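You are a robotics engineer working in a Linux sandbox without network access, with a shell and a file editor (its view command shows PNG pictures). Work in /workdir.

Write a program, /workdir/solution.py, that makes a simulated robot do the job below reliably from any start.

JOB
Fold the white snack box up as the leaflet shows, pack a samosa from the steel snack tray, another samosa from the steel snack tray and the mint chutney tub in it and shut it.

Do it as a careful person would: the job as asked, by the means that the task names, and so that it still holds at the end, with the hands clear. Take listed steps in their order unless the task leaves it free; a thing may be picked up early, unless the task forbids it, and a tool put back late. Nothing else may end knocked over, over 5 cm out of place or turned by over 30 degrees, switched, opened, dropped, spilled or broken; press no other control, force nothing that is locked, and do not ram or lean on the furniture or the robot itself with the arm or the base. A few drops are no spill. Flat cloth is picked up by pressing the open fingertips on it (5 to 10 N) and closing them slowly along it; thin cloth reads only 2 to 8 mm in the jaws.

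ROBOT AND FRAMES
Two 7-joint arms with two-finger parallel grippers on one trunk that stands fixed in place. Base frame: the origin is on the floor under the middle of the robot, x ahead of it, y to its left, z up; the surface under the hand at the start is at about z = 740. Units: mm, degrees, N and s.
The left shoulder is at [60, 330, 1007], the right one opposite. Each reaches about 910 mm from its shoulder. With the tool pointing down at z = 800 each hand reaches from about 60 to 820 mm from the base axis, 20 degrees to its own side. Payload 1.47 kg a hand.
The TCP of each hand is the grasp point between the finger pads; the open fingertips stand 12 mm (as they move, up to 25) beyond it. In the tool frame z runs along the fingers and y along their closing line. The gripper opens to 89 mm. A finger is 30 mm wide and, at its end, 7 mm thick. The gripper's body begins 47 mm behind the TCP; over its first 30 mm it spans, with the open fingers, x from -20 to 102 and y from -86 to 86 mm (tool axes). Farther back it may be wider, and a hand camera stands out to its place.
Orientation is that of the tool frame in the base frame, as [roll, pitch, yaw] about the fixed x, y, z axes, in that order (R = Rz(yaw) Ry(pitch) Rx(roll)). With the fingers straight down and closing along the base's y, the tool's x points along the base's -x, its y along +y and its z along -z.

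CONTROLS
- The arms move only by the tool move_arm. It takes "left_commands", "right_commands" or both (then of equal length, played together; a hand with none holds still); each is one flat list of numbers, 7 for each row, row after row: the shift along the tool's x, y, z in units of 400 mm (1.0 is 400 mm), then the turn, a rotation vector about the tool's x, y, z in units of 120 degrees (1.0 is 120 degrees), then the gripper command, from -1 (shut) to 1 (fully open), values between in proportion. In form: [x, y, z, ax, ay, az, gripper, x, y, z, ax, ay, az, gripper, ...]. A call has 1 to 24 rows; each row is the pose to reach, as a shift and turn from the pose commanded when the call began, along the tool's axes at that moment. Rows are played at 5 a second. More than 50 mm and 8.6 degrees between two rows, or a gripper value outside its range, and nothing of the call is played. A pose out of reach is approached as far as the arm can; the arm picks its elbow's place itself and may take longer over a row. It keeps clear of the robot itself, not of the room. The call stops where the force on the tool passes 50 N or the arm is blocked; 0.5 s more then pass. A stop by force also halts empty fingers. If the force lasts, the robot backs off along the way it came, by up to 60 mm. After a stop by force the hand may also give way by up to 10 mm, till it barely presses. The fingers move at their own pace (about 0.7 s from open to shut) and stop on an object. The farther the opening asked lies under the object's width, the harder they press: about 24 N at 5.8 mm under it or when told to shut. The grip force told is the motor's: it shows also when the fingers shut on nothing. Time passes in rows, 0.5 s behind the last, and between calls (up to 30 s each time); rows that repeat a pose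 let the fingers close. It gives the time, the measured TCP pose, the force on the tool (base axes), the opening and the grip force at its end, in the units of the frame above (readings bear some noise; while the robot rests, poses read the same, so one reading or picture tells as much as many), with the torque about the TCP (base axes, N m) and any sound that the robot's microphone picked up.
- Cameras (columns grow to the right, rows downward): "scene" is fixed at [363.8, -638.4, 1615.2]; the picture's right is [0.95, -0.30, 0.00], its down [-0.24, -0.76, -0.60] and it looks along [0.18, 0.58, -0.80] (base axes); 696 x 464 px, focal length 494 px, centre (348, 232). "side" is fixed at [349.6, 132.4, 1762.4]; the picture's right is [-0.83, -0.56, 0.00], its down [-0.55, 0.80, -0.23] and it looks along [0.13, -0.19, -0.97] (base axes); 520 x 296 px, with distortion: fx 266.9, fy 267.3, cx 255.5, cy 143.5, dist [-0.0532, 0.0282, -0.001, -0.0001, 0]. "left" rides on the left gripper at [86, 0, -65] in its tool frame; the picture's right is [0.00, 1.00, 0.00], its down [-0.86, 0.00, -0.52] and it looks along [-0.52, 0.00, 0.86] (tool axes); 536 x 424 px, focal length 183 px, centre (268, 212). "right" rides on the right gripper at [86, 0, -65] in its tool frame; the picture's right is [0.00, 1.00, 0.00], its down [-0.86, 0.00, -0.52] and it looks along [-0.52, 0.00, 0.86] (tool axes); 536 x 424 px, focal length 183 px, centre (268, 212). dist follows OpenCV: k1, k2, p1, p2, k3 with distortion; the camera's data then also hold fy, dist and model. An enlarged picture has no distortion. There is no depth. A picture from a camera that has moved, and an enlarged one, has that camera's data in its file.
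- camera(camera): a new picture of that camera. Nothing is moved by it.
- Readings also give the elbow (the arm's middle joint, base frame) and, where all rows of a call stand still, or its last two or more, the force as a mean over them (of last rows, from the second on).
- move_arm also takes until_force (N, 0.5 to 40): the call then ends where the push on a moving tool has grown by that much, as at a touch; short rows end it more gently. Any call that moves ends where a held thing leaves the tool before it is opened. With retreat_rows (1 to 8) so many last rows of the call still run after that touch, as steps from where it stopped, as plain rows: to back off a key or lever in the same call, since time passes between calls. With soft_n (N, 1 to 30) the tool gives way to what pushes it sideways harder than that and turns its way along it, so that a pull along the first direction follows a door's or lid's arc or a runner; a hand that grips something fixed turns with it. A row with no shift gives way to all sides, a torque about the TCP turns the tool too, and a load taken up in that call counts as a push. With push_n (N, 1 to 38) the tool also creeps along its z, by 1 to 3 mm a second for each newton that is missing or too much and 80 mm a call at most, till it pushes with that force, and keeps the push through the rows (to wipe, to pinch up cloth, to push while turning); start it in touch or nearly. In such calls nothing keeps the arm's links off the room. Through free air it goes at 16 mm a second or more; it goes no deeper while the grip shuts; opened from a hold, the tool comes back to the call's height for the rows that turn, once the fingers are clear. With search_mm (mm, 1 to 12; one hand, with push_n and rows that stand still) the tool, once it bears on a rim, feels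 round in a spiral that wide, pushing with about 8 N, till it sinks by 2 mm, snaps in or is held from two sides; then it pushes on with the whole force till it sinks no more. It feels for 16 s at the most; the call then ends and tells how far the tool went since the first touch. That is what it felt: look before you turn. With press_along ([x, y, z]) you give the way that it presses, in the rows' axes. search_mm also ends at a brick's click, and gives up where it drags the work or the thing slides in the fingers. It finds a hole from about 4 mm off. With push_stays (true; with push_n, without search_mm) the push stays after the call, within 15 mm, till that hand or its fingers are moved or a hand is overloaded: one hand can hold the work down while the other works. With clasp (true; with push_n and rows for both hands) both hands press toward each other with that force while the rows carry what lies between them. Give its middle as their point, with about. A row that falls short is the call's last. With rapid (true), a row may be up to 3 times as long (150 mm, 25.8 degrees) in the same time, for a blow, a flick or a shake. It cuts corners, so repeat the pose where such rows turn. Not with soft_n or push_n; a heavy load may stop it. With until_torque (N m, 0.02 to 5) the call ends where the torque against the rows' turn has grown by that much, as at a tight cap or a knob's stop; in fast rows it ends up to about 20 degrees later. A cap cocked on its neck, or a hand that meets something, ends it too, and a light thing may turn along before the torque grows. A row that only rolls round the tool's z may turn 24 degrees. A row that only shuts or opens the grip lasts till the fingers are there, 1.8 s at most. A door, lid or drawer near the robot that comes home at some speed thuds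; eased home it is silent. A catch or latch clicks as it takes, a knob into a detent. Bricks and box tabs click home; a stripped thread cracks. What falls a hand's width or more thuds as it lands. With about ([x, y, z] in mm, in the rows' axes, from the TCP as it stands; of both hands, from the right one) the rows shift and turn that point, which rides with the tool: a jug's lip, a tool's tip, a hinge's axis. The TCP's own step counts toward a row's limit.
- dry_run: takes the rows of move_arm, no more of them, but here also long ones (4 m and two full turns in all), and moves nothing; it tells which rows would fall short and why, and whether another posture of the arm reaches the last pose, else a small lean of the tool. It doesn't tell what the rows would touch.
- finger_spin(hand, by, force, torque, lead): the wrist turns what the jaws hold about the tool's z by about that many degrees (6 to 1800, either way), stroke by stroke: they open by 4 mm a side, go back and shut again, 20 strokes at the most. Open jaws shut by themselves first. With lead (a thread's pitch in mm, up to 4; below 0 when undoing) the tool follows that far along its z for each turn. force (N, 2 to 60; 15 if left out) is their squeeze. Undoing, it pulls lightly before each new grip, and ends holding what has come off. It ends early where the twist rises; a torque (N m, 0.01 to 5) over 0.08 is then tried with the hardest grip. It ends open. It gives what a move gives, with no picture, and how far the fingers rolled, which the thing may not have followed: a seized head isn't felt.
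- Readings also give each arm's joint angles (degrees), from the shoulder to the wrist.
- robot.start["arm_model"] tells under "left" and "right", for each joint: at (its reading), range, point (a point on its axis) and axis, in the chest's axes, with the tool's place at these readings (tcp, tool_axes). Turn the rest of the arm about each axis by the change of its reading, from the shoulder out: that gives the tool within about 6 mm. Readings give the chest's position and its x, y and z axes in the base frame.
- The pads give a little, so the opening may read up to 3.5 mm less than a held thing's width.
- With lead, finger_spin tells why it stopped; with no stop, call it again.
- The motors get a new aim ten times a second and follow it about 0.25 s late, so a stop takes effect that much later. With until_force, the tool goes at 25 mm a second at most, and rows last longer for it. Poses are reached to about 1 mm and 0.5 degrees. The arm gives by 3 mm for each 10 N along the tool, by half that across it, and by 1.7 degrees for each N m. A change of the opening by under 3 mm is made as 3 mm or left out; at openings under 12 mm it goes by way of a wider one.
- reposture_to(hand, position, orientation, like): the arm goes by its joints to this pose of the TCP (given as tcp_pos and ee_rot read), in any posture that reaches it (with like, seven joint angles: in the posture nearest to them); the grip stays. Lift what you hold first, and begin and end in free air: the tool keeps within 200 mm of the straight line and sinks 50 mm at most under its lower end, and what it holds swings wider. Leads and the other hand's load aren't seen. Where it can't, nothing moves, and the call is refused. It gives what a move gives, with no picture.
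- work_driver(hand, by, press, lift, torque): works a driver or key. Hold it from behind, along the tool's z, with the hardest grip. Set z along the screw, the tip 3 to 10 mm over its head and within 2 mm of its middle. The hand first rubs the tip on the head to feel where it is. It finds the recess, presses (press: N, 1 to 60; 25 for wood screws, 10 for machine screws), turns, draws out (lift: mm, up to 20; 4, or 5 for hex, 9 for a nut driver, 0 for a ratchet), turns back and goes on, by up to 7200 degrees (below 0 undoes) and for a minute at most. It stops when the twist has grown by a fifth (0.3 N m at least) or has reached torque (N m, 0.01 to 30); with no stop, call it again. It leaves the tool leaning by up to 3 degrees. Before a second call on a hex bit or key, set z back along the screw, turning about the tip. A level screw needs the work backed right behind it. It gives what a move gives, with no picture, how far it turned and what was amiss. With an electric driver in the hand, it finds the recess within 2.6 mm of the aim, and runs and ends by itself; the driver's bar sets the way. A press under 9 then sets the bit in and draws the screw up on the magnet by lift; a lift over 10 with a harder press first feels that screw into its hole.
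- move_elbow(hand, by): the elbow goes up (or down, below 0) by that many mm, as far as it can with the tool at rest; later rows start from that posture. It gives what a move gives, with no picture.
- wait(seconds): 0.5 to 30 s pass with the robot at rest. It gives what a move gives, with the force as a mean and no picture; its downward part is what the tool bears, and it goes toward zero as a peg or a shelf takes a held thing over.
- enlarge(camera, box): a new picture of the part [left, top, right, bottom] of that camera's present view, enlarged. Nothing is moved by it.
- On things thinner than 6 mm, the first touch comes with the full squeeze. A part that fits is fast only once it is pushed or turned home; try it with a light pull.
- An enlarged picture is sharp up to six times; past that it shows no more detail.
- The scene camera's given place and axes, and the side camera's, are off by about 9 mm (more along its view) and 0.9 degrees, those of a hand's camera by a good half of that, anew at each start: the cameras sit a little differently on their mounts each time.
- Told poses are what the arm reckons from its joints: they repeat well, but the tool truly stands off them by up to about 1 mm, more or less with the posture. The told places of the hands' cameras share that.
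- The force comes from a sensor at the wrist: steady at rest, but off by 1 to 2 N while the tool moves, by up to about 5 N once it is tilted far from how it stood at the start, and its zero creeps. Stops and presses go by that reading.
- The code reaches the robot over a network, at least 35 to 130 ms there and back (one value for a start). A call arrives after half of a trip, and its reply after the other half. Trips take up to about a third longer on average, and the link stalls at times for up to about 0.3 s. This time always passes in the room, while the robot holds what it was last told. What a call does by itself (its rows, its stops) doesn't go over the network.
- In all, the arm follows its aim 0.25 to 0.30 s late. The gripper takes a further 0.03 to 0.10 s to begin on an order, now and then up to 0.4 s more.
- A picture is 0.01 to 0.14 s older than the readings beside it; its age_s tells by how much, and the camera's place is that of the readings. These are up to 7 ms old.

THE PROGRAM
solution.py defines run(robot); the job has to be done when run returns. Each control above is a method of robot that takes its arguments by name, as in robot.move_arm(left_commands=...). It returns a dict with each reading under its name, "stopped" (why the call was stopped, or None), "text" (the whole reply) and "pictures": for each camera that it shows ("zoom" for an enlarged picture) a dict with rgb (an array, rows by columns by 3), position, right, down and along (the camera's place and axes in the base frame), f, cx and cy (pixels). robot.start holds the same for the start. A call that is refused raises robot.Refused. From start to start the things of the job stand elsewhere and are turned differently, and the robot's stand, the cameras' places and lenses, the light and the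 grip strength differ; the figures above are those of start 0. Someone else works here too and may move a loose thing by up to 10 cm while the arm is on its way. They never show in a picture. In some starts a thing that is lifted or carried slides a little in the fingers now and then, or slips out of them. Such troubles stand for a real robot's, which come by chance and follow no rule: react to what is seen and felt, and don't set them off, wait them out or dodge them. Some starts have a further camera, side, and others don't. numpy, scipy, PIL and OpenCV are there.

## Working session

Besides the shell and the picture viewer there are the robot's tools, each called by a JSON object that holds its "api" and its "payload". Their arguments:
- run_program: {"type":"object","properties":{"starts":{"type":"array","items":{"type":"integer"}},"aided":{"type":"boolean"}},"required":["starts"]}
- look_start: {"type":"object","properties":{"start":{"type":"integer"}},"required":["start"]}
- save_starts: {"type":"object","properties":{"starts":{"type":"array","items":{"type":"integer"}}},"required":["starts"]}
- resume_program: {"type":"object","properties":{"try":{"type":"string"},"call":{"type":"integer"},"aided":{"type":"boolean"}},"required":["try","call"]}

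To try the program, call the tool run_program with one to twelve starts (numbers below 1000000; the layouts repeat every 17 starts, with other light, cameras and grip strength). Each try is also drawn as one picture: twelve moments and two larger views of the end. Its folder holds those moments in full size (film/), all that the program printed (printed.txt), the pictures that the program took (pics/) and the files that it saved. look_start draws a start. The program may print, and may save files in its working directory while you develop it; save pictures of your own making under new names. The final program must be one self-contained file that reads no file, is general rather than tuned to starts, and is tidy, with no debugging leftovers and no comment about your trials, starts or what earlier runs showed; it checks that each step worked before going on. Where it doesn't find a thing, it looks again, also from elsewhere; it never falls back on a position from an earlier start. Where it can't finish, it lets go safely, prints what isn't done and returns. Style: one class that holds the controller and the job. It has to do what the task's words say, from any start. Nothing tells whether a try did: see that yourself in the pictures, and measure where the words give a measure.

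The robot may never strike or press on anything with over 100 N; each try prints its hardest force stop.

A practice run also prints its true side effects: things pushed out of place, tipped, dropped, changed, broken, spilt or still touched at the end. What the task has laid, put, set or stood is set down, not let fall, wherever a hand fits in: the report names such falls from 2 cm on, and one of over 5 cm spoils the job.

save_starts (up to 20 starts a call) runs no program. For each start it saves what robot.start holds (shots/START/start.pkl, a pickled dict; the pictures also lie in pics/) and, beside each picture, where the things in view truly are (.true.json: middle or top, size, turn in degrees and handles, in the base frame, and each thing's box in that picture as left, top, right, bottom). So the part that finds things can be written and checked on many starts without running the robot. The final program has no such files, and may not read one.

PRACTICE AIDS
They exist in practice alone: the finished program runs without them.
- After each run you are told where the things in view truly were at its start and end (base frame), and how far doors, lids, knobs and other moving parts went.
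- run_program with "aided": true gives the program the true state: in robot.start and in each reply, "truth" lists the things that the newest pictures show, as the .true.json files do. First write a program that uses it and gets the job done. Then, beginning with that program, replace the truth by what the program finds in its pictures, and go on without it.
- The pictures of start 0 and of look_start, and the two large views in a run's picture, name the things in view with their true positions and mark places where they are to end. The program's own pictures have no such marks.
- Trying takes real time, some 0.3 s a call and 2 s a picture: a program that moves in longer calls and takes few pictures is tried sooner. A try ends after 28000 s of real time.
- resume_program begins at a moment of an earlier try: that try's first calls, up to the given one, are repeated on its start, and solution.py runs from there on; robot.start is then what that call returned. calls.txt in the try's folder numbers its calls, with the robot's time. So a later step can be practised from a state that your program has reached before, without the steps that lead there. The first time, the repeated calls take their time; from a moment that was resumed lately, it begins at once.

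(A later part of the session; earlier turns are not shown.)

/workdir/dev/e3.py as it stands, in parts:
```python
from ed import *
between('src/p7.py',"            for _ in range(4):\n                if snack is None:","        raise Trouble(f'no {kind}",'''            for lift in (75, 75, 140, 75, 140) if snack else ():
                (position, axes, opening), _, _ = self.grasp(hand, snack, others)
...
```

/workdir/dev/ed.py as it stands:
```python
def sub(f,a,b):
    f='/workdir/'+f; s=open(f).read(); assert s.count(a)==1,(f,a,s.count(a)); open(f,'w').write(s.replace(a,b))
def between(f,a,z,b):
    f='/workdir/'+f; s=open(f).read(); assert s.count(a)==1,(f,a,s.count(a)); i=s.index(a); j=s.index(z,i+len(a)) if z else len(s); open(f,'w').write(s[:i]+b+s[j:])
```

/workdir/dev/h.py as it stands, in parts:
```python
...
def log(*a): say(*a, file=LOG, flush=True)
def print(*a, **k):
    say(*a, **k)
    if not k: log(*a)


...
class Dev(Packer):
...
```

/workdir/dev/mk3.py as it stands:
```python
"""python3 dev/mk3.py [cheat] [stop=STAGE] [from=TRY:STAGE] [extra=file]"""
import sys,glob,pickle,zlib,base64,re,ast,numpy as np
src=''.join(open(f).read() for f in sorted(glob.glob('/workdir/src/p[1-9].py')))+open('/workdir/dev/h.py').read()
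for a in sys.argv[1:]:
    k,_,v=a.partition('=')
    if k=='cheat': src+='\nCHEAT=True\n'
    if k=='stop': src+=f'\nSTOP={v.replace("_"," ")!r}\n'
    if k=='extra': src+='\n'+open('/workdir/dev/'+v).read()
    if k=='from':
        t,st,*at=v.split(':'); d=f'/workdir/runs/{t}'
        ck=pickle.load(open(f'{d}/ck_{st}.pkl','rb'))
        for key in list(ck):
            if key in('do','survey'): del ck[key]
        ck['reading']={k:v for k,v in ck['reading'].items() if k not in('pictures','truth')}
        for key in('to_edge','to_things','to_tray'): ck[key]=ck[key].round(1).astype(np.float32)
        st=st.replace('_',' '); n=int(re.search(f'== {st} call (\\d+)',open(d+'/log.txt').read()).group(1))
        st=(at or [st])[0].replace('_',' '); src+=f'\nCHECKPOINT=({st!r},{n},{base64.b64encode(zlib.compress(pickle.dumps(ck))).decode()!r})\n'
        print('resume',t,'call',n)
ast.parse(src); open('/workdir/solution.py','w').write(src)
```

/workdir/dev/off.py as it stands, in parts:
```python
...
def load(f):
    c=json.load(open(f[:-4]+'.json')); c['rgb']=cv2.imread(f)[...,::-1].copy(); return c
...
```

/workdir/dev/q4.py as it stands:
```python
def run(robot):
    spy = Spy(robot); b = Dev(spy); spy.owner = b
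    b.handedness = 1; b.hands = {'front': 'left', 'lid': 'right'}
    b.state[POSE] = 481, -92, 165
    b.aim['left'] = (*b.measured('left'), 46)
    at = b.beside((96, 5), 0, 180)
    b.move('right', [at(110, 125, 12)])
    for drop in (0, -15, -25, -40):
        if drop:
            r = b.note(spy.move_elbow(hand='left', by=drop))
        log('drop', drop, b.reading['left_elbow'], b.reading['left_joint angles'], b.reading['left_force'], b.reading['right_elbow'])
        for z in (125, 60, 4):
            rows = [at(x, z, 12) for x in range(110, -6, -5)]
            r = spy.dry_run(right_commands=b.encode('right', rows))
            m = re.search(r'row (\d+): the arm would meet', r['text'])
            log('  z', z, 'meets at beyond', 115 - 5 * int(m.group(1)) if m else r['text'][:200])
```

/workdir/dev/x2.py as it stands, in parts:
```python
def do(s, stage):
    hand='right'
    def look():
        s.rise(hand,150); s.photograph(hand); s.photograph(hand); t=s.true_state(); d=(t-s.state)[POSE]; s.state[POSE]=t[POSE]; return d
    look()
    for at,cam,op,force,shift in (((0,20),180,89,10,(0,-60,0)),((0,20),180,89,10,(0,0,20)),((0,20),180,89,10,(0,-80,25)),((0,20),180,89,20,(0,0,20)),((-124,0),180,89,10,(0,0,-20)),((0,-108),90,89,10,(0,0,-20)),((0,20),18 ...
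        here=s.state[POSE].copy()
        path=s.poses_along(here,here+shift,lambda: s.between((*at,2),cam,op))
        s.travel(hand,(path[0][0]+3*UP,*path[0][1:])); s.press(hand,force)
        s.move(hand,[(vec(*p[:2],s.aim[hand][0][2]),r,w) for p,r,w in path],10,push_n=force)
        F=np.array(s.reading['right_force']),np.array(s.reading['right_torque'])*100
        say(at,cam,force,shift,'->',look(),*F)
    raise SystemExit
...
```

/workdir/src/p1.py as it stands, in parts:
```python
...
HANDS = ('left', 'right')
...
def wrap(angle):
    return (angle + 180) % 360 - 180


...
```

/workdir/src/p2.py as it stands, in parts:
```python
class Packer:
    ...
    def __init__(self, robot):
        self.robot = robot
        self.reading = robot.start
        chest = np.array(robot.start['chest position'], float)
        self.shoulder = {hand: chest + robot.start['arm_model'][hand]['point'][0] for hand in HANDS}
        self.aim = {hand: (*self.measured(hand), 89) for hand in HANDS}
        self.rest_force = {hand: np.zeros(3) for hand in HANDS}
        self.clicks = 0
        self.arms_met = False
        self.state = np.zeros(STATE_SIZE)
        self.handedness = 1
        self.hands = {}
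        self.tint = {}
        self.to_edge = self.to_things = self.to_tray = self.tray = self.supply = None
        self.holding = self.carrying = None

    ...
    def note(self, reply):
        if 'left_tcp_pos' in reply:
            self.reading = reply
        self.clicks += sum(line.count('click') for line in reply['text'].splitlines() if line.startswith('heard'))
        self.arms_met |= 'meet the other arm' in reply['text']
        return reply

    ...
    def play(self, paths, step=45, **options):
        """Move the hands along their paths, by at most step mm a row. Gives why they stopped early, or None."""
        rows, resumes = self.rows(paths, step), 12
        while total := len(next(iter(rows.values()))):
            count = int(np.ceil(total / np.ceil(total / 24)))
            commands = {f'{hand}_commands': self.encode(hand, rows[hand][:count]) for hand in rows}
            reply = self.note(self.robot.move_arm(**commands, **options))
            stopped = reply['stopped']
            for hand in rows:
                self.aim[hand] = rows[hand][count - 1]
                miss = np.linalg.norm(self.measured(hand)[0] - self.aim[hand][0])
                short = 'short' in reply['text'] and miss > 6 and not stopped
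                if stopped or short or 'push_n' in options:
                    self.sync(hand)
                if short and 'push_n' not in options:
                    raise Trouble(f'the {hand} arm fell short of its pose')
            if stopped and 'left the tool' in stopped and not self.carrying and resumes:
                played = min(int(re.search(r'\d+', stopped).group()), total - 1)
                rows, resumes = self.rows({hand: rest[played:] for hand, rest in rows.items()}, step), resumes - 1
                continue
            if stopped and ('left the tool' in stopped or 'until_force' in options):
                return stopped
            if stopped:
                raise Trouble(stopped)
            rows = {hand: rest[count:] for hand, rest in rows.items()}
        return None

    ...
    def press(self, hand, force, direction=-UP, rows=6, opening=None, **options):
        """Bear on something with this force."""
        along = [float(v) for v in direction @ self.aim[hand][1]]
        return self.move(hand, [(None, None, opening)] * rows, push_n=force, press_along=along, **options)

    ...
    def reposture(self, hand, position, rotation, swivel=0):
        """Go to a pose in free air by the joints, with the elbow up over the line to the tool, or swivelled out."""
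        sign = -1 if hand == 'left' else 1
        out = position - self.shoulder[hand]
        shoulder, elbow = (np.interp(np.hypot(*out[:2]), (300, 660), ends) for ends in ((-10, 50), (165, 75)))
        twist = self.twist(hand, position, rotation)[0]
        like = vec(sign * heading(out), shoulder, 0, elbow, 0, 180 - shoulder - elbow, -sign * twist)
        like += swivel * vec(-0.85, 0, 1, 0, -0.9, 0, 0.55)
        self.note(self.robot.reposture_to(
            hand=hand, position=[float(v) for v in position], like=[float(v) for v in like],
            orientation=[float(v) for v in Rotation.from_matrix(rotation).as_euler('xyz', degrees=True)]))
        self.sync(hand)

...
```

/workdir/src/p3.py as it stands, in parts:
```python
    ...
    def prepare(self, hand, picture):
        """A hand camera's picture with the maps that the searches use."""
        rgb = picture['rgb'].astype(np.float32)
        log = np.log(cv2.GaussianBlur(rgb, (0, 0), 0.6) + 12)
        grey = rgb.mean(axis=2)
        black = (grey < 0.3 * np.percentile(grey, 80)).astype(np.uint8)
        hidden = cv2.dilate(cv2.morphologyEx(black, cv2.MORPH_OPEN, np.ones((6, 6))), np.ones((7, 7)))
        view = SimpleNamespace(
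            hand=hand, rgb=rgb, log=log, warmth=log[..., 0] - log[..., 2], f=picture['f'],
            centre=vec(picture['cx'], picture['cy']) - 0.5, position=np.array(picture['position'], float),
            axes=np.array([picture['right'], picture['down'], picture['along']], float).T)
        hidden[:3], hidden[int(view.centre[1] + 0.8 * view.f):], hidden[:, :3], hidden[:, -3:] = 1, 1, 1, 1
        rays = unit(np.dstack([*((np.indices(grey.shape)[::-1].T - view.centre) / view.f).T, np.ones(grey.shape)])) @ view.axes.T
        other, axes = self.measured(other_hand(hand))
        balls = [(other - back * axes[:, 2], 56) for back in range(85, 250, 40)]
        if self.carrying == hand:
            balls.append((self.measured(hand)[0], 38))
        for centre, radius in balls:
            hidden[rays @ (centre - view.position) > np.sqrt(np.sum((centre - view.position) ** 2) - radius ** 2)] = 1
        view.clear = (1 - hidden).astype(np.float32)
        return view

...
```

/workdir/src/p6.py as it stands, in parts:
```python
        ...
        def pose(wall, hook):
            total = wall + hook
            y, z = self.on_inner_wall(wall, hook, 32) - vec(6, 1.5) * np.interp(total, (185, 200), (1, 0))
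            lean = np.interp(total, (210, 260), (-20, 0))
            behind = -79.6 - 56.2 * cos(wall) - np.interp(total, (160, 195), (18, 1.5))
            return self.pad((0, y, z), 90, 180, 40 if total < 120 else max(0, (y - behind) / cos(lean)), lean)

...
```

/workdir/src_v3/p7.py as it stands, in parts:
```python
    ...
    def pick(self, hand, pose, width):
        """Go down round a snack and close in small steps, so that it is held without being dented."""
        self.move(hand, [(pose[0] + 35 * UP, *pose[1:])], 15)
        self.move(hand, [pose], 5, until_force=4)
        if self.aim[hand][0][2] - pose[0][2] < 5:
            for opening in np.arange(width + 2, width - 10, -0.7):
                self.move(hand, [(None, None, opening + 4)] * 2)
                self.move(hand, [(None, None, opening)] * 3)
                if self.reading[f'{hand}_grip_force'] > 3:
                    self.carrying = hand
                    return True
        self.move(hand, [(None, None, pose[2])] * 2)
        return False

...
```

```bash
cd /workdir; grep -E ' pack' runs/094_start137/trace.txt | sed 's/||.*//' | cut -c1-170 | awk '{print}' | head -120
```

```text
331 746s pack>park>hover>settle move_arm | r [  0.1 340.5 178.2] F[-0.2  0.3  0.9] w88.3/0 j[15. 71.] 
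332 751s pack>look_down>hover>settle move_arm | l [ 35.8 -35.4 178. ] F[0.2 0.2 0.2] w88.8/0 j[-3. -1.] 
333 0s pack>look_down>photograph camera
334 754s pack>reach_for>look_down>hover>settle move_arm | l [  87.1 -250.2  177. ] F[0.2 0.5 0. ] w88.8/0 j[-9.  1.] 
335 0s pack>reach_for>look_down>photograph camera
336 757s pack>reach_for move_arm | l [ 110.  -180.    86.7] F[-0.   0.2  0.3] w65.3/0 j[-4. -8.] 
337 0s pack>reach_for>photograph camera
338 758s pack>pick move_arm | l [ 109.  -180.    46.8] F[0.2 0.3 0.2] w68.5/0 j[-4. -9.] 
339 760s pack>pick move_arm | l [ 108.9 -179.8   13.3] F[0.5 0.  1.9] w68.5/0 j[ -8. -11.] 
340 762s pack>pick move_arm | l [ 109.1 -180.     9.7] F[0.3 0.1 0.1] w59.5/0 j[ -8. -11.] 
341 763s pack>pick move_arm | l [ 109.  -180.     9.4] F[-0.   0.1  0.6] w56.8/2 j[ -8. -11.] 
342 764s pack>pick move_arm | l [ 109.  -180.     9.9] F[ 0.1 -0.1  0.1] w59.5/0 j[ -8. -11.] 
343 766s pack>pick move_arm | l [ 108.9 -180.     9.5] F[0.2 0.  0.5] w56.8/4 j[ -8. -11.] 
344 767s pack>carry move_arm | l [ 109.  -180.1   40.3] F[ 0.3  0.2 -0.2] w56.8/4 j[ -9. -10.] 
345 770s pack>carry move_arm | l [44.9 13.4 81.9] F[ 0.3  0.2 -0.1] w56.8/4 j[-8. 46.] 
346 0s pack>carry>still_there>photograph camera
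347 776s pack>carry>set_down move_arm | l [44.5 13.4  6.9] F[ 0.   0.  -0.1] w56.8/3 j[-9. 44.] 
348 777s pack>carry>set_down move_arm | l [44.5 13.4  9.2] F[0.3 0.1 0. ] w67.2/0 j[-9. 44.] 
349 780s pack>look_down>hover>settle move_arm | l [ 35.4 -35.2 177.5] F[0.1 0.5 0.2] w88.3/0 j[-3. -1.] 
350 0s pack>look_down>photograph camera
351 783s pack>reach_for>look_down>hover>settle move_arm | l [  87.3 -250.1  179.1] F[0.3 0.2 0.4] w88.3/0 j[-10.   1.] 
352 0s pack>reach_for>look_down>photograph camera
353 787s pack>reach_for move_arm | l [  44.4 -232.5   86.4] F[0.3 0.2 0.4] w65.6/0 j[-8. 32.] 
354 0s pack>reach_for>photograph camera
355 788s pack>pick move_arm | l [  44.7 -233.    46.7] F[0.1 0.5 0.3] w65.6/0 j[-12.  30.] 
356 790s pack>pick move_arm | l [  44.6 -233.3   11.6] F[0.3 0.4 0.5] w65.6/0 j[-11.  28.] 
357 792s pack>pick move_arm | l [  44.8 -233.3   10. ] F[0.3 0.4 0.5] w58.9/0 j[-11.  28.] 
358 793s pack>pick move_arm | l [  44.8 -233.3    9.6] F[0.3 0.4 0.3] w55.2/2 j[-11.  28.] 
359 794s pack>pick move_arm | l [  45.2 -231.8    9.7] F[0.5 0.5 0.3] w55.2/2 j[-11.  28.] 
360 795s pack>pick move_arm | l [  45.2 -231.8   10.2] F[0.4 0.5 0.3] w57.9/0 j[-11.  28.] 
361 797s pack>pick move_arm | l [  45.2 -231.7    9.7] F[0.3 0.6 0.3] w55.2/3 j[-11.  28.] 
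362 799s pack>pick move_arm | l [  45.2 -231.8   10. ] F[0.3 0.5 0.3] w56.8/0 j[-11.  28.] 
363 800s pack>pick move_arm | l [  45.2 -231.7    9.8] F[0.3 0.7 0.5] w55.2/3 j[-11.  28.] 
364 802s pack>carry move_arm | l [  44.5 -232.4   39.3] F[ 0.2  0.1 -0.2] w55.2/4 j[-12.  29.] 
365 805s pack>carry move_arm | l [-45.4  14.1  82.5] F[0.1 0.2 0. ] w55.2/4 j[-5. 41.] 
366 0s pack>carry>still_there>photograph camera
367 812s pack>carry>set_down move_arm | l [-45.6  13.7   7.3] F[-0.   0.2  0.3] w55.2/4 j[-4. 41.] 
368 813s pack>carry>set_down move_arm | l [-45.6  13.7   9.3] F[0.2 0.  0.3] w64.8/0 j[-4. 41.] 
369 816s pack>look_down>hover>settle move_arm | l [ 34.4 -34.8 178.1] F[0.1 0.3 0.4] w88.8/0 j[4. 1.] 
370 0s pack>look_down>photograph camera
371 820s pack>reach_for>look_down>hover>settle move_arm | l [  87.  -250.6  178.2] F[0.4 0.3 0.1] w88.8/0 j[-2.  0.] 
372 0s pack>reach_for>look_down>photograph camera
373 823s pack>reach_for move_arm | l [ -30.3 -281.1   87.1] F[0.2 0.2 0.3] w65.9/0 j[-6. 20.] 
374 0s pack>reach_for>photograph camera
375 825s pack>pick move_arm | l [ -30.  -280.6   47.8] F[0.1 0.3 0.7] w65.9/0 j[-9. 19.] 
376 827s pack>pick move_arm | l [ -30.2 -280.4   12.3] F[0.5 0.4 0.3] w65.9/0 j[-8. 18.] 
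377 828s pack>pick move_arm | l [ -30.2 -280.4   10.4] F[0.3 0.3 0.4] w56.8/0 j[-8. 18.] 
378 830s pack>pick move_arm | l [ -30.2 -280.4    9.8] F[0.3 0.3 0.2] w52.8/0 j[-8. 18.] 
379 831s pack>pick move_arm | l [ -30.2 -280.4   10.3] F[0.5 0.3 0.4] w56.0/0 j[-8. 18.] 
380 832s pack>pick move_arm | l [ -30.2 -280.4    9.7] F[0.4 0.3 0.3] w52.0/0 j[-8. 18.] 
381 833s pack>pick move_arm | l [ -30.2 -280.4   10.3] F[0.4 0.3 0.3] w56.0/0 j[-8. 18.] 
382 834s pack>pick move_arm | l [ -30.2 -280.4    9.6] F[0.4 0.3 0.3] w52.0/0 j[-8. 18.] 
383 836s pack>pick move_arm | l [ -30.2 -280.4   10.1] F[0.3 0.3 0.2] w54.7/0 j[-8. 18.] 
384 837s pack>pick move_arm | l [ -30.2 -280.5    9.4] F[0.4 0.3 0.3] w50.9/0 j[-8. 18.] 
385 838s pack>pick move_arm | l [ -30.2 -280.4    9.9] F[0.4 0.3 0.2] w54.1/0 j[-8. 18.] 
386 839s pack>pick move_arm | l [ -30.2 -280.4    9.3] F[0.3 0.3 0.3] w49.9/0 j[-8. 18.] 
387 840s pack>pick move_arm | l [ -30.2 -280.4    9.9] F[0.4 0.3 0.3] w54.1/0 j[-8. 18.] 
388 842s pack>pick move_arm | l [ -30.2 -280.4    9.1] F[0.4 0.3 0.2] w48.8/0 j[-8. 18.] 
389 843s pack>pick move_arm | l [ -30.2 -280.4    9.7] F[0.5 0.2 0.2] w52.8/0 j[-8. 18.] 
390 844s pack>pick move_arm | l [ -30.2 -280.4    9.1] F[0.3 0.4 0.3] w48.8/0 j[-8. 18.] 
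391 846s pack>pick move_arm | l [ -30.2 -280.5    9.6] F[0.5 0.2 0.2] w52.0/0 j[-8. 18.] 
392 847s pack>pick move_arm | l [ -30.2 -280.5    9. ] F[0.4 0.3 0.2] w48.0/0 j[-8. 18.] 
393 848s pack>pick move_arm | l [ -30.2 -280.5    9.4] F[0.4 0.3 0.3] w50.9/0 j[-8. 18.] 
394 849s pack>pick move_arm | l [ -30.2 -280.5    8.8] F[0.5 0.3 0.2] w46.7/0 j[-8. 18.] 
395 850s pack>pick move_arm | l [ -30.2 -280.5    9.4] F[0.5 0.3 0.3] w50.9/0 j[-8. 18.] 
396 852s pack>pick move_arm | l [ -30.2 -280.5    8.8] F[0.3 0.3 0.4] w46.7/0 j[-8. 18.] 
397 853s pack>pick move_arm | l [ -30.2 -280.5    9.3] F[0.4 0.3 0.3] w49.9/0 j[-8. 18.] 
398 854s pack>pick move_arm | l [ -30.2 -280.5    8.7] F[0.4 0.2 0.3] w46.1/0 j[-8. 18.] 
399 855s pack>pick move_arm | l [ -30.2 -280.6    9.1] F[0.4 0.2 0.2] w48.8/0 j[-8. 18.] 
400 856s pack>pick move_arm | l [ -30.2 -280.6    8.5] F[0.5 0.2 0.3] w44.8/0 j[-8. 18.] 
401 858s pack>pick move_arm | l [ -30.2 -280.6    9. ] F[0.4 0.3 0.3] w48.8/0 j[-8. 18.] 
402 859s pack>pick move_arm | l [ -30.2 -280.7    8.5] F[0.3 0.3 0.3] w44.8/0 j[-8. 18.] 
403 860s pack>pick move_arm | l [ -30.2 -280.7    8.9] F[0.3 0.3 0.3] w48.0/0 j[-8. 18.] 
404 862s pack>pick move_arm | l [ -30.2 -280.6    8.4] F[0.4 0.3 0.3] w44.0/0 j[-8. 18.] 
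405 863s pack>pick move_arm | l [ -30.2 -280.7    8.7] F[0.4 0.3 0.2] w46.7/0 j[-8. 18.] 
406 864s pack>pick move_arm | l [ -30.3 -280.6    9.2] F[0.3 0.3 0.1] w42.9/0 j[-8. 18.] 
407 865s pack>pick move_arm | l [ -30.3 -280.6    9.6] F[0.1 0.3 0.2] w46.1/0 j[-8. 18.] 
408 866s pack>pick move_arm | l [ -30.3 -280.6    9.2] F[0.3 0.2 0.1] w42.9/0 j[-8. 18.] 
409 867s pack>pick move_arm | l [ -30.3 -280.6    9.6] F[0.3 0.3 0.1] w46.1/0 j[-8. 18.] 
410 869s pack>pick move_arm | l [ -30.3 -280.6    9.1] F[0.2 0.2 0.3] w41.9/0 j[-8. 18.] 
411 870s pack>pick move_arm | l [ -30.3 -280.6    9.5] F[0.3 0.2 0.1] w44.8/0 j[-8. 18.] 
412 871s pack>pick move_arm | l [ -30.3 -280.6    9. ] F[0.3 0.3 0.2] w40.8/0 j[-8. 18.] 
413 872s pack>pick move_arm | l [ -30.3 -280.6   13.3] F[0.2 0.2 0.1] w65.9/0 j[-8. 18.] 
414 876s pack>look_down>hover>settle move_arm | l [ 35.6 -35.3 179.2] F[0.  0.  0.2] w88.8/0 j[6. 2.] 
415 0s pack>look_down>photograph camera
416 879s pack>reach_for>look_down>hover>settle move_arm | l [  88.  -250.9  177.9] F[0.2 0.3 0.1] w88.8/0 j[-0.  0.] 
417 0s pack>reach_for>look_down>photograph camera
418 882s pack>reach_for move_arm | l [  51.2 -227.3   86.7] F[0.3 0.1 0.2] w65.6/0 j[0. 2.] 
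419 0s pack>reach_for>photograph camera
420 883s pack>pick move_arm | l [  50.8 -225.8   47. ] F[0.3 0.2 0. ] w65.6/0 j[1. 3.] 
421 886s pack>pick move_arm | l [  50.6 -225.4   11.5] F[0.4 0.1 0.3] w65.6/0 j[-2.  2.] 
422 887s pack>pick move_arm | l [  50.6 -225.4    9.6] F[0.3 0.1 0.1] w56.3/0 j[-2.  2.] 
423 888s pack>pick move_arm | l [  50.6 -225.4    9. ] F[0.1 0.1 0.1] w52.5/0 j[-2.  2.] 
424 889s pack>pick move_arm | l [  50.6 -225.4    9.6] F[0.2 0.  0.1] w56.3/0 j[-2.  2.] 
425 891s pack>pick move_arm | l [  50.6 -225.4    9. ] F[0.3 0.1 0.3] w52.5/0 j[-2.  2.] 
426 892s pack>pick move_arm | l [  50.6 -225.4    9.5] F[0.1 0.1 0.3] w55.7/0 j[-2.  2.] 
427 893s pack>pick move_arm | l [  50.6 -225.4    8.8] F[0.3 0.2 0.1] w51.5/0 j[-2.  2.] 
428 894s pack>pick move_arm | l [  50.6 -225.4    9.3] F[0.3 0.1 0.3] w54.4/0 j[-2.  2.] 
429 895s pack>pick move_arm | l [  50.6 -225.4    8.7] F[0.1 0.1 0.3] w50.9/0 j[-2.  2.] 
430 896s pack>pick move_arm | l [  50.6 -225.4    9.4] F[0.4 0.2 0.3] w54.7/0 j[-2.  2.] 
431 898s pack>pick move_arm | l [  50.6 -225.4    8.7] F[0.2 0.2 0.2] w50.9/1 j[-2.  2.] 
432 899s pack>pick move_arm | l [  50.6 -225.4    9.1] F[0.1 0.1 0.1] w53.1/0 j[-2.  2.] 
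433 900s pack>pick move_arm | l [  50.6 -225.4    8.7] F[0.3 0.1 0.3] w50.9/2 j[-2.  2.] 
434 901s pack>pick move_arm | l [  50.6 -225.4    9.1] F[0.2 0.1 0.3] w53.1/0 j[-2.  2.] 
435 907s pack>pick move_arm | l [  50.6 -225.4    8.8] F[0.2 0.  0.6] w50.9/4 j[-2.  2.] 
436 909s pack>carry move_arm | l [  50.3 -225.9   39.1] F[ 0.3  0.  -0.3] w50.9/4 j[-2.  2.] 
437 912s pack>carry move_arm | l [  0.4 -24.2  81.9] F[ 0.2  0.1 -0.1] w50.9/4 j[-1. 43.] 
438 0s pack>carry>still_there>photograph camera
439 917s pack>carry>set_down move_arm | l [ -0.3 -24.2   6.3] F[0.4 0.  0.2] w50.9/3 j[-0. 43.] 
440 918s pack>carry>set_down move_arm | l [ -0.3 -24.1   8.5] F[0.4 0.1 0.5] w61.1/0 j[-0. 43.] 
441 922s pack>look_down>hover>settle move_arm | l [ 35.7 -34.9 178.4] F[0.3 0.  0.4] w88.8/0 j[8. 3.] 
442 0s pack>look_down>photograph camera
```

```bash
cd /workdir; grep -E -B6 -A8 'carry.*left the tool' runs/093_start139/trace.txt | sed 's/||.*@/@/' | cut -c1-250
```

```text
286 0s pack>reach_for>photograph camera
287 628s pack>pick move_arm | l [-203.2 -373.5   47.8] F[-0.3  0.4  0. ] w67.0/0 j[-26. -25.] @394,-181,183
288 630s pack>pick move_arm | l [-203.1 -373.1   12.5] F[-0.7  0.6  0.6] w67.0/0 j[-24. -26.] @394,-181,183
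289 632s pack>pick move_arm | l [-203.1 -373.3   10.1] F[-0.1  0.2  0.4] w58.8/0 j[-24. -26.] @394,-181,183
290 633s pack>pick move_arm | l [-203.1 -373.2   11.7] F[-0.2  0.5  0.2] w64.4/0 j[-24. -26.] @394,-181,183 STOP stopped in row 3 (left hand): the held thing left the tool; the commanded pose is now the measured one
291 634s pack>pick move_arm | l [-203.1 -373.1   10. ] F[1.  0.1 3.1] w54.4/23 j[-24. -26.] @394,-181,183
292 635s pack>carry move_arm | l [-203.4 -373.7   23.1] F[ 0.   0.2 -0.2] w55.1/2 j[-24. -26.] @394,-181,183 STOP stopped in row 2 (left hand): the held thing left the tool; the commanded pose is now the measured one
293 638s pack>carry move_arm | l [ -95.7 -207.    79.5] F[-0.1  0.4  0. ] w55.1/2 j[-22.  14.] @394,-181,183
294 641s pack>carry move_arm | l [45.9 14.3 82.4] F[-0.4  0.  -0.3] w55.1/2 j[-19.  57.] @394,-181,183
295 0s pack>carry>still_there>photograph camera
296 647s pack>carry>set_down move_arm | l [45.8 13.6 14.1] F[-0.1  0.3  0. ] w54.8/2 j[-16.  56.] @394,-181,183 STOP stopped in row 19 (left hand): the force on the tool changed by as much as was asked; the commanded pose now lies on the row's line, 
297 648s pack>carry>set_down move_arm | l [45.6 13.8 17.1] F[-0.1  0.5  0.3] w67.0/0 j[-16.  56.] @394,-181,183
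298 652s pack>look_down>hover>settle move_arm | l [ 24.9 -42.8 177.7] F[-0.4  0.2  0.1] w87.0/0 j[-9. -2.] @394,-181,183
299 0s pack>look_down>photograph camera
300 656s pack>reach_for>look_down>hover>settle move_arm | l [-150.1 -385.3  176.8] F[0.1 0.4 0.2] w87.0/0 j[-27.  -2.] @394,-181,183
```

```bash
cd /workdir; f=$(ls shots/0/*.true.json shots/0/pics/*.true.json 2>/dev/null | head -1); echo $f; python3 - <<EOF
import json
d=json.load(open("$f"))
L=d if isinstance(d,list) else d.get('things',d)
for t in L:
    if 'samosa' in t['name'] or 'tub' in t['name']: print(t)
EOF
grep -E '^(289|290|291|292) ' runs/093_start139/calls.txt | cut -c1-400; grep -E -B3 -A6 'carry.*left the tool' runs/070_start6/trace.txt | sed 's/||.*@/@/' | cut -c1-250; grep -E 'pick .*/(1[0-9]|2[0-9]|[7-9]) ' runs/*/trace.txt | sed 's/||.*//' | cut -c1-160 | head -20
```

```text
shots/0/pics/000_left.true.json
{'name': 'samosa', 'centre': [565.0, 157.0, 756.0], 'size': [63.0, 56.0, 21.0], 'yaw': 92.0, 'tilt': 1, 'foot_top_z': [744.0, 767.0], 'box': [218, 189, 244, 213]}
{'name': 'samosa', 'centre': [617.0, 91.0, 756.0], 'size': [63.0, 57.0, 21.0], 'yaw': 42.0, 'tilt': 1, 'foot_top_z': [744.0, 767.0], 'box': [188, 211, 213, 233]}
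{'name': 'mint chutney tub', 'centre': [520.0, 233.0, 757.0], 'size': [51.0, 51.0, 24.0], 'yaw': 34.0, 'tilt': 1, 'foot_top_z': [745.0, 769.0], 'box': [249, 173, 273, 196]}
289 631.6 s move_arm
290 633.2 s move_arm
291 634.0 s move_arm
292 634.9 s move_arm
322 689s pack>pick move_arm | l [-288.4 -161.9   14.7] F[0.4 0.8 0.4] w50.8/2 j[-25. -15.] @536,-74,187
323 690s pack>pick move_arm | l [-288.2 -162.1   15.1] F[0.3 0.8 0.5] w53.7/0 j[-25. -15.] @536,-74,187
324 691s pack>pick move_arm | l [-288.4 -161.9   15. ] F[0.3 1.  0.3] w50.8/4 j[-25. -15.] @536,-74,187 STOP stopped in row 3 (left hand): the held thing left the tool; the commanded pose is now the measured one
325 693s pack>carry move_arm | l [-288.5 -161.9   42.9] F[0.2 0.7 0.2] w49.5/0 j[-26. -14.] @536,-74,187 STOP stopped in row 4 (left hand): the held thing left the tool; the commanded pose is now the measured one
326 696s pack>look_down>hover move_arm | l [ 33.6 -36.9 178.3] F[0.3 0.9 0.2] w88.4/0 j[-26.  -7.] @536,-74,187
327 0s pack>look_down>photograph camera
328 700s pack>reach_for>look_down>hover move_arm | l [-163.2 -288.4  177.6] F[0.3 1.1 0.4] w88.4/0 j[-37. -12.] @536,-74,187
329 0s pack>reach_for>look_down>photograph camera
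330 702s pack>reach_for>look_down>hover move_arm | l [ -62.9 -163.6  177.7] F[0.3 0.6 0.2] w88.4/0 j[-34.  -9.] @536,-74,187
331 0s pack>reach_for>look_down>photograph camera
runs/069_start3/trace.txt:267 614s pack>pick move_arm | l [-239.4 -302.3   10.8] F[-0.2  0.1  0.4] w55.7/15 j[-33.  44.] 
runs/069_start4/trace.txt:273 615s pack>pick move_arm | l [-241.  -332.9    9.6] F[ 0.2 -0.  -0.4] w55.9/7 j[-43.  70.] 
runs/069_start4/trace.txt:301 658s pack>pick move_arm | l [ -78.5 -403.7    8.3] F[ 0.4  0.3 -0.1] w50.4/23 j[-32. -14.] 
runs/069_start8/trace.txt:251 568s pack>pick move_arm | l [-208.3 -449.     9.6] F[-0.2 -0.8  0.7] w55.8/7 j[-41.  41.] 
runs/070_start10/trace.txt:321 729s pack>pick move_arm | l [-101.1 -318.8   10.3] F[ 0.5 -0.3  0.3] w56.0/9 j[-48.  27.] 
runs/070_start10/trace.txt:351 775s pack>pick move_arm | l [-172.9 -247.2    9.4] F[ 0.3  0.1 -0.2] w50.4/19 j[-36. -35.] 
runs/070_start12/trace.txt:306 667s pack>pick move_arm | l [-100.5 -281.     8.3] F[ 0.1 -0.3  0.6] w50.4/27 j[-24. -55.] 
runs/070_start13/trace.txt:365 805s pack>pick move_arm | l [-110.  -286.    10.4] F[-0.2 -0.4  1.2] w50.9/18 j[-15. -15.] 
runs/070_start14/trace.txt:277 624s pack>pick move_arm | l [-109.3 -361.7    9.7] F[-0.2 -0.1  0.7] w54.5/10 j[-26. -56.] 
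runs/070_start14/trace.txt:307 669s pack>pick move_arm | l [-191.4 -339.5    7.6] F[-0.2 -0.4  0.2] w50.5/27 j[-28. -34.] 
runs/070_start15/trace.txt:316 705s pack>pick move_arm | l [-149.4 -344.     7.4] F[-0.6 -0.3 -0.1] w50.3/27 j[-36. -28.] 
runs/070_start16/trace.txt:287 649s pack>pick move_arm | l [-279.3 -347.     9.4] F[-0.1 -0.5  0.4] w55.2/8 j[-28.  -4.] 
runs/070_start16/trace.txt:315 692s pack>pick move_arm | l [-106.7 -286.6    8.3] F[-0.2 -0.3  0.7] w50.4/18 j[-30.  -7.] 
runs/070_start2/trace.txt:303 668s pack>pick move_arm | l [  37.6 -360.     9.1] F[-0.1  0.2 -0.4] w50.4/27 j[-34.  19.] 
runs/070_start6/trace.txt:291 642s pack>pick move_arm | l [-237.5 -242.2   11.5] F[0.2 0.5 0.4] w56.1/10 j[-34.  37.] 
runs/070_start6/trace.txt:292 643s pack>pick move_arm | l [-237.8 -242.1   11.4] F[0.3 0.7 2.2] w55.2/17 j[-34.  37.] 
runs/070_start6/trace.txt:353 732s pack>pick move_arm | l [-288.1 -162.6   15.2] F[0.2 0.7 0.4] w50.8/17 j[-25. -15.] 
runs/073_start34/trace.txt:301 671s pack>pick move_arm | l [-172.9 -281.     9.8] F[-0.3  0.7  0.3] w54.4/11 j[-41.  89.] 
runs/073_start34/trace.txt:315 701s pack>pick move_arm | l [-211.4 -204.7   10.9] F[0.2 0.1 0.2] w55.9/8 j[-30.  49.] 
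runs/073_start34/trace.txt:316 702s pack>pick move_arm | l [-211.  -204.7   11.1] F[0.3 0.3 1.1] w55.3/23 j[-30.  49.] 
```

```bash
cd /workdir; cat > dev/e27.py <<'EOF'
import sys; sys.path.insert(0,'/workdir/dev')
from ed import sub
sub('src/p7.py',"""        if self.aim[hand][0][2] - pose[0][2] < 5:
            for opening""","""        if self.aim[hand][0][2] - pose[0][2] < 5:
            self.carrying = hand
            for opening""")
sub('src/p7.py',"""                if self.reading[f'{hand}_grip_force'] > 3:
                    self.carrying = hand
                    return True
        self.move""","""                if self.reading[f'{hand}_grip_force'] > 3:
                    return True
        self.carrying = None
        self.move""")
EOF
python3 dev/e27.py
cat > dev/x4.py <<'EOF'
_sv = Dev.survey
def _survey(s):
    _sv(s)
    if abs(wrap(s.state[2])) < 60:
        s.handedness = -1
        s.hands['front'], s.hands['lid'] = HANDS[::-1]
        log('forced mirror')
    else:
        s.arms_met = True
        log('forced arms_met')
Dev.survey = _survey
EOF
python3 dev/mk3.py extra=x4.py; grep -l "handedness" runs/*/log.txt | head -3; python3 - <<'EOF'
import glob,pickle,sys
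import numpy as np
from types import SimpleNamespace
for f in sorted(glob.glob('/workdir/runs/*/ck_sides.pkl')):
    try:
        d=pickle.load(open(f,'rb'))
        if d['handedness']<0: print(f)
    except Exception as e: pass
EOF
```

```text
(no output)
```

{"api": "run_program", "payload": {"starts": [141,146,140], "aided": true}}

```text
start 141: the program ran to its end; ended at 62 s after 39 calls; force stops 0; side effects: none; picture: runs/095_start141/film.png
truly, at the start (base frame, mm): white snack box middle [509.0, -240.0, 741.0], turned -20.0 degrees; samosa middle [543.0, 192.0, 754.0], turned -46.0 degrees; white snack box inside top [509.0, -238.0, 742.0], turned -20.0 degrees; samosa middle [461.0, 208.0, 754.0], turned -96.0 degrees; mint chutney tub middle [627.0, 165.0, 756.0], turned -104.0 degrees; white snack box right side middle [625.0, -282.0, 741.0], turned to -0.0 degrees (shut 90.0, open 0.0); white snack box front wall middle [472.0, -341.0, 741.0], turned to -0.0 degrees (shut 90.0, open 0.0); white snack box back wall middle [545.0, -138.0, 741.0], turned to -0.0 degrees (shut 90.0, open 0.0); white snack box wall top middle [461.0, -369.0, 741.0], turned to 0.0 degrees (shut 90.0, open 0.0); white snack box right front ear middle [588.0, -382.0, 741.0], turned to -0.0 degrees (shut 90.0, open 0.0); white snack box right back ear middle [661.0, -182.0, 741.0], turned to 0.0 degrees (shut 90.0, open 0.0); white snack box left side middle [392.0, -197.0, 741.0], turned to 0.0 degrees (shut 90.0, open 0.0); white snack box inner wall middle [451.0, -397.0, 741.0], turned to 0.0 degrees (shut 90.0, open 0.0); white snack box left front ear middle [356.0, -297.0, 741.0], turned to -0.0 degrees (shut 90.0, open 0.0); white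 snack box left back ear middle [429.0, -97.0, 741.0], turned to 0.0 degrees (shut 90.0, open 0.0); steel snack tray middle [540.0, 187.0, 746.0], turned -104.0 degrees
truly, at the end (base frame, mm): white snack box middle [509.0, -240.0, 741.0], turned -20.0 degrees; samosa middle [543.0, 192.0, 754.0], turned -46.0 degrees; white snack box inside top [509.0, -238.0, 742.0], turned -20.0 degrees; samosa middle [461.0, 208.0, 754.0], turned -96.0 degrees; mint chutney tub middle [627.0, 165.0, 756.0], turned -104.0 degrees; white snack box front wall middle [472.0, -341.0, 741.0], turned to -0.0 degrees (shut 90.0, open 0.0); white snack box wall top middle [461.0, -369.0, 741.0], turned to 0.0 degrees (shut 90.0, open 0.0); white snack box lid flap middle [615.0, 53.0, 741.0], turned to -0.0 degrees (shut 90.0, open 0.0); white snack box inner wall middle [451.0, -397.0, 741.0], turned to 0.0 degrees (shut 90.0, open 0.0); white snack box left front ear middle [356.0, -297.0, 741.0], turned to -0.0 degrees (shut 90.0, open 0.0); white snack box right front ear middle [588.0, -382.0, 741.0], turned to -0.0 degrees (shut 90.0, open 0.0); white snack box lid middle [581.0, -41.0, 741.0], turned to 0.0 degrees (shut 90.0, open 0.0); steel snack tray middle [540.0, 187.0, 746.0], turned -104.0 degrees; white snack box left side middle [392.0, -197.0, 741.0], turned to 0.0 degrees (shut 90.0, open 0.0); white snack box right side middle [625.0, -282.0, 741.0], turned to -0.0 degrees (shut 90.0, open 0.0); white snack box left lid wing middle [475.0, 2.0, 741.0], turned to 0.0 degrees (shut 90.0, open 0.0)
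truly, parts that move: white snack box right side turns from 90 (shut) to 0 (open) degrees: -0 at the start, -0 to -0 on the way, -0 at the end; white snack box front wall turns from 90 (shut) to 0 (open) degrees: -0 at the start, -0 to -0 on the way, -0 at the end; white snack box back wall turns from 90 (shut) to 0 (open) degrees: -0 at the start, -0 to -0 on the way, -0 at the end; white snack box wall top turns from 90 (shut) to 0 (open) degrees: 0 at the start, 0 to 0 on the way, 0 at the end; white snack box right front ear turns from 90 (shut) to 0 (open) degrees: -0 at the start, -0 to -0 on the way, -0 at the end; white snack box right back ear turns from 90 (shut) to 0 (open) degrees: 0 at the start, 0 to 0 on the way, 0 at the end; white snack box left side turns from 90 (shut) to 0 (open) degrees: 0 at the start, 0 to 0 on the way, 0 at the end; white snack box inner wall turns from 90 (shut) to 0 (open) degrees: 0 at the start, 0 to 0 on the way, 0 at the end
sides: there is no room for this on the counter; trying again
sides: there is no room for this on the counter; trying again
Stopped: there is no room for this on the counter. Not done: sides, back ears, front ears, front wall, back wall, flap, far wing, near wing, packing, lid.
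END 61.7 ||  @509,-240,340

start 146: the program ran to its end; ended at 821 s after 384 calls; force stops 0; side effects: none; picture: runs/095_start146/film.png
truly, at the start (base frame, mm): white snack box middle [452.0, -56.0, 741.0], turned 152.0 degrees; samosa middle [493.0, 303.0, 754.0], turned -126.0 degrees; white snack box inside top [451.0, -57.0, 742.0], turned 152.0 degrees; samosa middle [556.0, 248.0, 754.0], turned -76.0 degrees; mint chutney tub middle [616.0, 183.0, 756.0], turned -134.0 degrees; steel snack tray middle [551.0, 245.0, 746.0], turned -134.0 degrees; white snack box right side middle [343.0, 3.0, 741.0], turned to -0.0 degrees (shut 90.0, open 0.0); white snack box right back ear middle [292.0, -90.0, 741.0], turned to 0.0 degrees (shut 90.0, open 0.0); white snack box right front ear middle [394.0, 97.0, 741.0], turned to -0.0 degrees (shut 90.0, open 0.0); white snack box back wall middle [400.0, -150.0, 741.0], turned to -0.0 degrees (shut 90.0, open 0.0); white snack box front wall middle [503.0, 39.0, 741.0], turned to -0.0 degrees (shut 90.0, open 0.0); white snack box wall top middle [518.0, 66.0, 741.0], turned to 0.0 degrees (shut 90.0, open 0.0); white snack box inner wall middle [532.0, 92.0, 741.0], turned to 0.0 degrees (shut 90.0, open 0.0); roti cloth middle [506.0, 581.0, 753.0], its own corners [[430.0, 586.0, 741.0], [506.0, 628.0, 741.0], [632.0, 632.0, 741.0], [519.0, 531.0, 741.0]], 30% lying open; white snack box left side middle [561.0, -115.0, 741.0], turned to -0.0 degrees (shut 90.0, open 0.0); white snack box left back ear middle [510.0, -208.0, 741.0], turned to 0.0 degrees (shut 90.0, open 0.0)
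truly, at the end (base frame, mm): white snack box middle [428.0, -60.0, 741.0], turned -180.0 degrees; samosa middle [379.0, -74.0, 752.0], turned 1.0 degrees; white snack box inside top [428.0, -61.0, 742.0], turned -180.0 degrees; samosa middle [479.0, -85.0, 752.0], turned -120.0 degrees; mint chutney tub middle [428.0, -37.0, 754.0], turned -119.0 degrees; white snack box wall top middle [427.0, 17.0, 797.0], turned to 88.3 degrees (shut 90.0, open 0.0); white snack box lid flap middle [427.0, 11.0, 773.0], turned to 87.6 degrees (shut 90.0, open 0.0); white snack box front wall middle [427.0, 20.0, 769.0], turned to 89.5 degrees (shut 90.0, open 0.0); white snack box inner wall middle [427.0, 15.0, 770.0], turned to 91.0 degrees (shut 90.0, open 0.0); white snack box right front ear middle [361.0, 17.0, 769.0], turned to 89.6 degrees (shut 90.0, open 0.0); white snack box left front ear middle [494.0, 18.0, 769.0], turned to 89.6 degrees (shut 90.0, open 0.0); white snack box lid middle [428.0, -66.0, 797.0], turned to 92.3 degrees (shut 90.0, open 0.0); white snack box right lid wing middle [338.0, -63.0, 775.0], turned to 95.6 degrees (shut 90.0, open 0.0); white snack box left lid wing middle [518.0, -61.0, 775.0], turned to 96.9 degrees (shut 90.0, open 0.0); white snack box right side middle [332.0, -61.0, 769.0], turned to 90.1 degrees (shut 90.0, open 0.0); white snack box left side middle [524.0, -59.0, 769.0], turned to 90.3 degrees (shut 90.0, open 0.0)
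truly, parts that move: white snack box right side turns from 90 (shut) to 0 (open) degrees: -0 at the start, -0 to 154.3 on the way, 90.1 at the end; white snack box right back ear turns from 90 (shut) to 0 (open) degrees: 0 at the start, -45.8 to 153.9 on the way, 89.5 at the end; white snack box right front ear turns from 90 (shut) to 0 (open) degrees: -0 at the start, -45.9 to 154 on the way, 89.6 at the end; white snack box back wall turns from 90 (shut) to 0 (open) degrees: -0 at the start, -0.1 to 90.4 on the way, 87.9 at the end; white snack box front wall turns from 90 (shut) to 0 (open) degrees: -0 at the start, -0.1 to 90.6 on the way, 89.5 at the end; white snack box wall top turns from 90 (shut) to 0 (open) degrees: 0 at the start, 0 to 91.8 on the way, 88.3 at the end; white snack box inner wall turns from 90 (shut) to 0 (open) degrees: 0 at the start, 0 to 139.3 on the way, 91 at the end; white snack box left side turns from 90 (shut) to 0 (open) degrees: -0 at the start, -0 to 154.3 on the way, 90.3 at the end
The box is folded, packed and shut.
END 821.1 || front:90 top:88 inn:91 back:88 lid:92 flap:88 NS:90 NW:96 NBE:90 NFE:90 FS:90 FW:97 FBE:90 FFE:90 @428,-60,180

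start 140: the program ran to its end; ended at 828 s after 379 calls; force stops 0; side effects: none; picture: runs/095_start140/film.png
truly, at the start (base frame, mm): white snack box middle [408.0, -214.0, 741.0], turned -175.0 degrees; samosa middle [552.0, 200.0, 754.0], turned 127.0 degrees; white snack box inside top [408.0, -216.0, 742.0], turned -175.0 degrees; samosa middle [632.0, 175.0, 754.0], turned 77.0 degrees; mint chutney tub middle [472.0, 237.0, 756.0], turned 69.0 degrees; white snack box back wall middle [418.0, -322.0, 741.0], turned to -0.0 degrees (shut 90.0, open 0.0); white snack box left side middle [532.0, -203.0, 741.0], turned to 0.0 degrees (shut 90.0, open 0.0); white snack box left back ear middle [541.0, -309.0, 741.0], turned to 0.0 degrees (shut 90.0, open 0.0); steel snack tray middle [556.0, 205.0, 746.0], turned 69.0 degrees; white snack box front wall middle [398.0, -107.0, 741.0], turned to -0.0 degrees (shut 90.0, open 0.0); white snack box left front ear middle [521.0, -97.0, 741.0], turned to -0.0 degrees (shut 90.0, open 0.0); white snack box right side middle [284.0, -226.0, 741.0], turned to -0.0 degrees (shut 90.0, open 0.0); white snack box right back ear middle [295.0, -332.0, 741.0], turned to 0.0 degrees (shut 90.0, open 0.0); white snack box wall top middle [395.0, -77.0, 741.0], turned to 0.0 degrees (shut 90.0, open 0.0); white snack box lid middle [428.0, -425.0, 741.0], turned to 0.0 degrees (shut 90.0, open 0.0); snack box leaflet middle [717.0, -186.0, 873.0], turned -102.0 degrees
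truly, at the end (base frame, mm): white snack box middle [410.0, -169.0, 741.0], turned -178.0 degrees; samosa middle [372.0, -195.0, 752.0], turned -117.0 degrees; white snack box inside top [410.0, -171.0, 742.0], turned -178.0 degrees; samosa middle [454.0, -181.0, 752.0], turned 0.0 degrees; mint chutney tub middle [410.0, -145.0, 754.0], turned 86.0 degrees; white snack box wall top middle [408.0, -92.0, 797.0], turned to 87.2 degrees (shut 90.0, open 0.0); white snack box lid flap middle [408.0, -98.0, 774.0], turned to 88.2 degrees (shut 90.0, open 0.0); white snack box front wall middle [408.0, -90.0, 769.0], turned to 89.5 degrees (shut 90.0, open 0.0); white snack box inner wall middle [408.0, -95.0, 770.0], turned to 92.0 degrees (shut 90.0, open 0.0); white snack box right front ear middle [341.0, -94.0, 769.0], turned to 89.6 degrees (shut 90.0, open 0.0); white snack box left front ear middle [474.0, -90.0, 768.0], turned to 89.6 degrees (shut 90.0, open 0.0); white snack box lid middle [411.0, -175.0, 798.0], turned to 91.7 degrees (shut 90.0, open 0.0); white snack box right lid wing middle [320.0, -174.0, 776.0], turned to 95.6 degrees (shut 90.0, open 0.0); white snack box left lid wing middle [501.0, -168.0, 776.0], turned to 95.4 degrees (shut 90.0, open 0.0); white snack box right side middle [314.0, -173.0, 769.0], turned to 89.4 degrees (shut 90.0, open 0.0); white snack box left side middle [506.0, -166.0, 769.0], turned to 91.0 degrees (shut 90.0, open 0.0)
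truly, parts that move: white snack box back wall turns from 90 (shut) to 0 (open) degrees: -0 at the start, -0 to 90.4 on the way, 87.9 at the end; white snack box left side turns from 90 (shut) to 0 (open) degrees: 0 at the start, 0 to 155.8 on the way, 91 at the end; white snack box left back ear turns from 90 (shut) to 0 (open) degrees: 0 at the start, -51.3 to 154.3 on the way, 89.6 at the end; white snack box front wall turns from 90 (shut) to 0 (open) degrees: -0 at the start, -0.2 to 90.6 on the way, 89.5 at the end; white snack box left front ear turns from 90 (shut) to 0 (open) degrees: -0 at the start, -51.4 to 153.2 on the way, 89.6 at the end; white snack box right side turns from 90 (shut) to 0 (open) degrees: -0 at the start, -0 to 155.8 on the way, 89.4 at the end; white snack box right back ear turns from 90 (shut) to 0 (open) degrees: 0 at the start, -52.1 to 154.5 on the way, 89.5 at the end; white snack box wall top turns from 90 (shut) to 0 (open) degrees: 0 at the start, -0.4 to 90.8 on the way, 87.2 at the end
The box is folded, packed and shut.
END 827.7 || front:90 top:87 inn:92 back:88 lid:92 flap:88 NS:89 NW:96 NBE:90 NFE:90 FS:91 FW:95 FBE:90 FFE:90 @410,-169,182
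```

```bash
cd /workdir; python3 - <<'EOF'
import pickle
d=pickle.load(open('shots/0/start.pkl','rb'))
print({k:(v if k not in('pictures','text','arm_model') else type(v)) for k,v in d.items()})
print({k:(v if k!='rgb' else v.shape) for k,v in d['pictures']['left'].items()})
print(d['arm_model']['left']['point'],d['arm_model']['right']['point'])
EOF
cat > dev/x5.py <<'EOF'
M = np.diag([1., -1, 1])
def _swap(k): return k.replace('left', '@').replace('right', 'left').replace('@', 'right')
def _eul(e): return [float(v) for v in Rotation.from_matrix(M @ Rotation.from_euler('xyz', e, degrees=True).as_matrix() @ M).as_euler('xyz', degrees=True)]
def _vec(v): return [float(x) for x in M @ np.array(v, float)]
def _out(r):
    o = {}
    for k, v in r.items():
        if k.endswith(('_tcp_pos', '_elbow')) or k in ('left_force', 'right_force', 'chest position'): v = _vec(v)
        elif k.endswith('_ee_rot'): v = _eul(v)
        elif k == 'truth': continue
        elif k == 'arm_model': v = {_swap(h): {'point': [_vec(p) for p in v[h]['point']]} for h in HANDS}
        elif k == 'pictures':
            v = {_swap(c): dict(rgb=p['rgb'][:, ::-1].copy(), position=_vec(p['position']), right=[-x for x in _vec(p['right'])], down=_vec(p['down']),
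                                along=_vec(p['along']), f=p['f'], cx=p['rgb'].shape[1] - p['cx'], cy=p['cy']) for c, p in v.items() if c in HANDS}
        o[_swap(k)] = v
    return o
class Mirror:
    def __init__(s, r): s.r, s.start, s.Refused = r, _out(r.start), r.Refused
    def __getattr__(s, name):
        def call(**k):
            o = {}
            for key, v in k.items():
                if key.endswith('_commands'): v = [float(x) for x in (np.reshape(v, (-1, 7)) * (1, -1, 1, -1, 1, -1, 1)).ravel()]
                elif key in ('hand', 'camera'): v = _swap(v)
                elif key in ('position', 'press_along'): v = _vec(v)
                elif key == 'orientation': v = _eul(v)
                o[_swap(key)] = v
            return _out(getattr(s.r, name)(**o))
        return call
_run = run
def run(robot): _run(Mirror(robot))
EOF
python3 dev/mk3.py extra=x5.py
```

```text
{'stopped': None, 'text': <class 'str'>, 'time': 0.0, 'left_tcp_pos': [451.8, 251.8, 1065.9], 'left_ee_rot': [-180.0, 0.0, 179.8], 'left_force': [0.0, 0.0, 0.0], 'left_torque': [0.0, 0.0, 0.0], 'left_grip_width': 88.7, 'left_grip_force': 0.0, 'left_joint angles': [67.4, -24.0, -45.8, 116.1, -17.1, 81.6, -153.3], 'left_elbow': [62.0, 424.1, 1289.9], 'right_tcp_pos': [430.8, -168.2, 1020.6], 'right_ee_rot': [180.0, 0.0, -179.9], 'right_force': [0.0, 0.0, 0.0], 'right_torque': [0.0, 0.0, 0.0], 'right_grip_width': 88.7, 'right_grip_force': 0.0, 'right_joint angles': [82.6, -23.9, -50.4, 122.2, -18.9, 74.5, -140.1], 'right_elbow': [89.0, -423.0, 1287.9], 'chest position': [-0.1, -0.1, 1007.0], 'chest axes': [[1.0, 0.0004, 0.0], [-0.0004, 1.0, 0.0], [0.0, 0.0, 1.0]], 'pictures': <class 'dict'>, 'arm_model': <class 'dict'>}
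{'position': array([ 365.8,  251.6, 1130.7]), 'right': array([2.9e-03, 1.0e+00, 4.0e-04]), 'down': array([ 0.8554, -0.0027,  0.5179]), 'along': array([ 0.5179, -0.0013, -0.8554]), 'f': 183.4, 'cx': 268.0, 'cy': 212.0, 'age_s': 0.12, 'rgb': (424, 536, 3)}
[[60.0, 330.0, 0.0], [60.0, 330.0, 0.0], [14.2, 440.2, 267.6], [61.8, 423.7, 282.5], [384.0, 286.1, 305.6], [384.0, 286.1, 305.6], [451.9, 251.7, 208.7]] [[60.0, -330.0, 0.0], [60.0, -330.0, 0.0], [44.7, -447.9, 267.8], [88.7, -422.7, 281.4], [372.7, -217.1, 260.4], [372.7, -217.1, 260.4], [430.8, -168.3, 163.4]]
```

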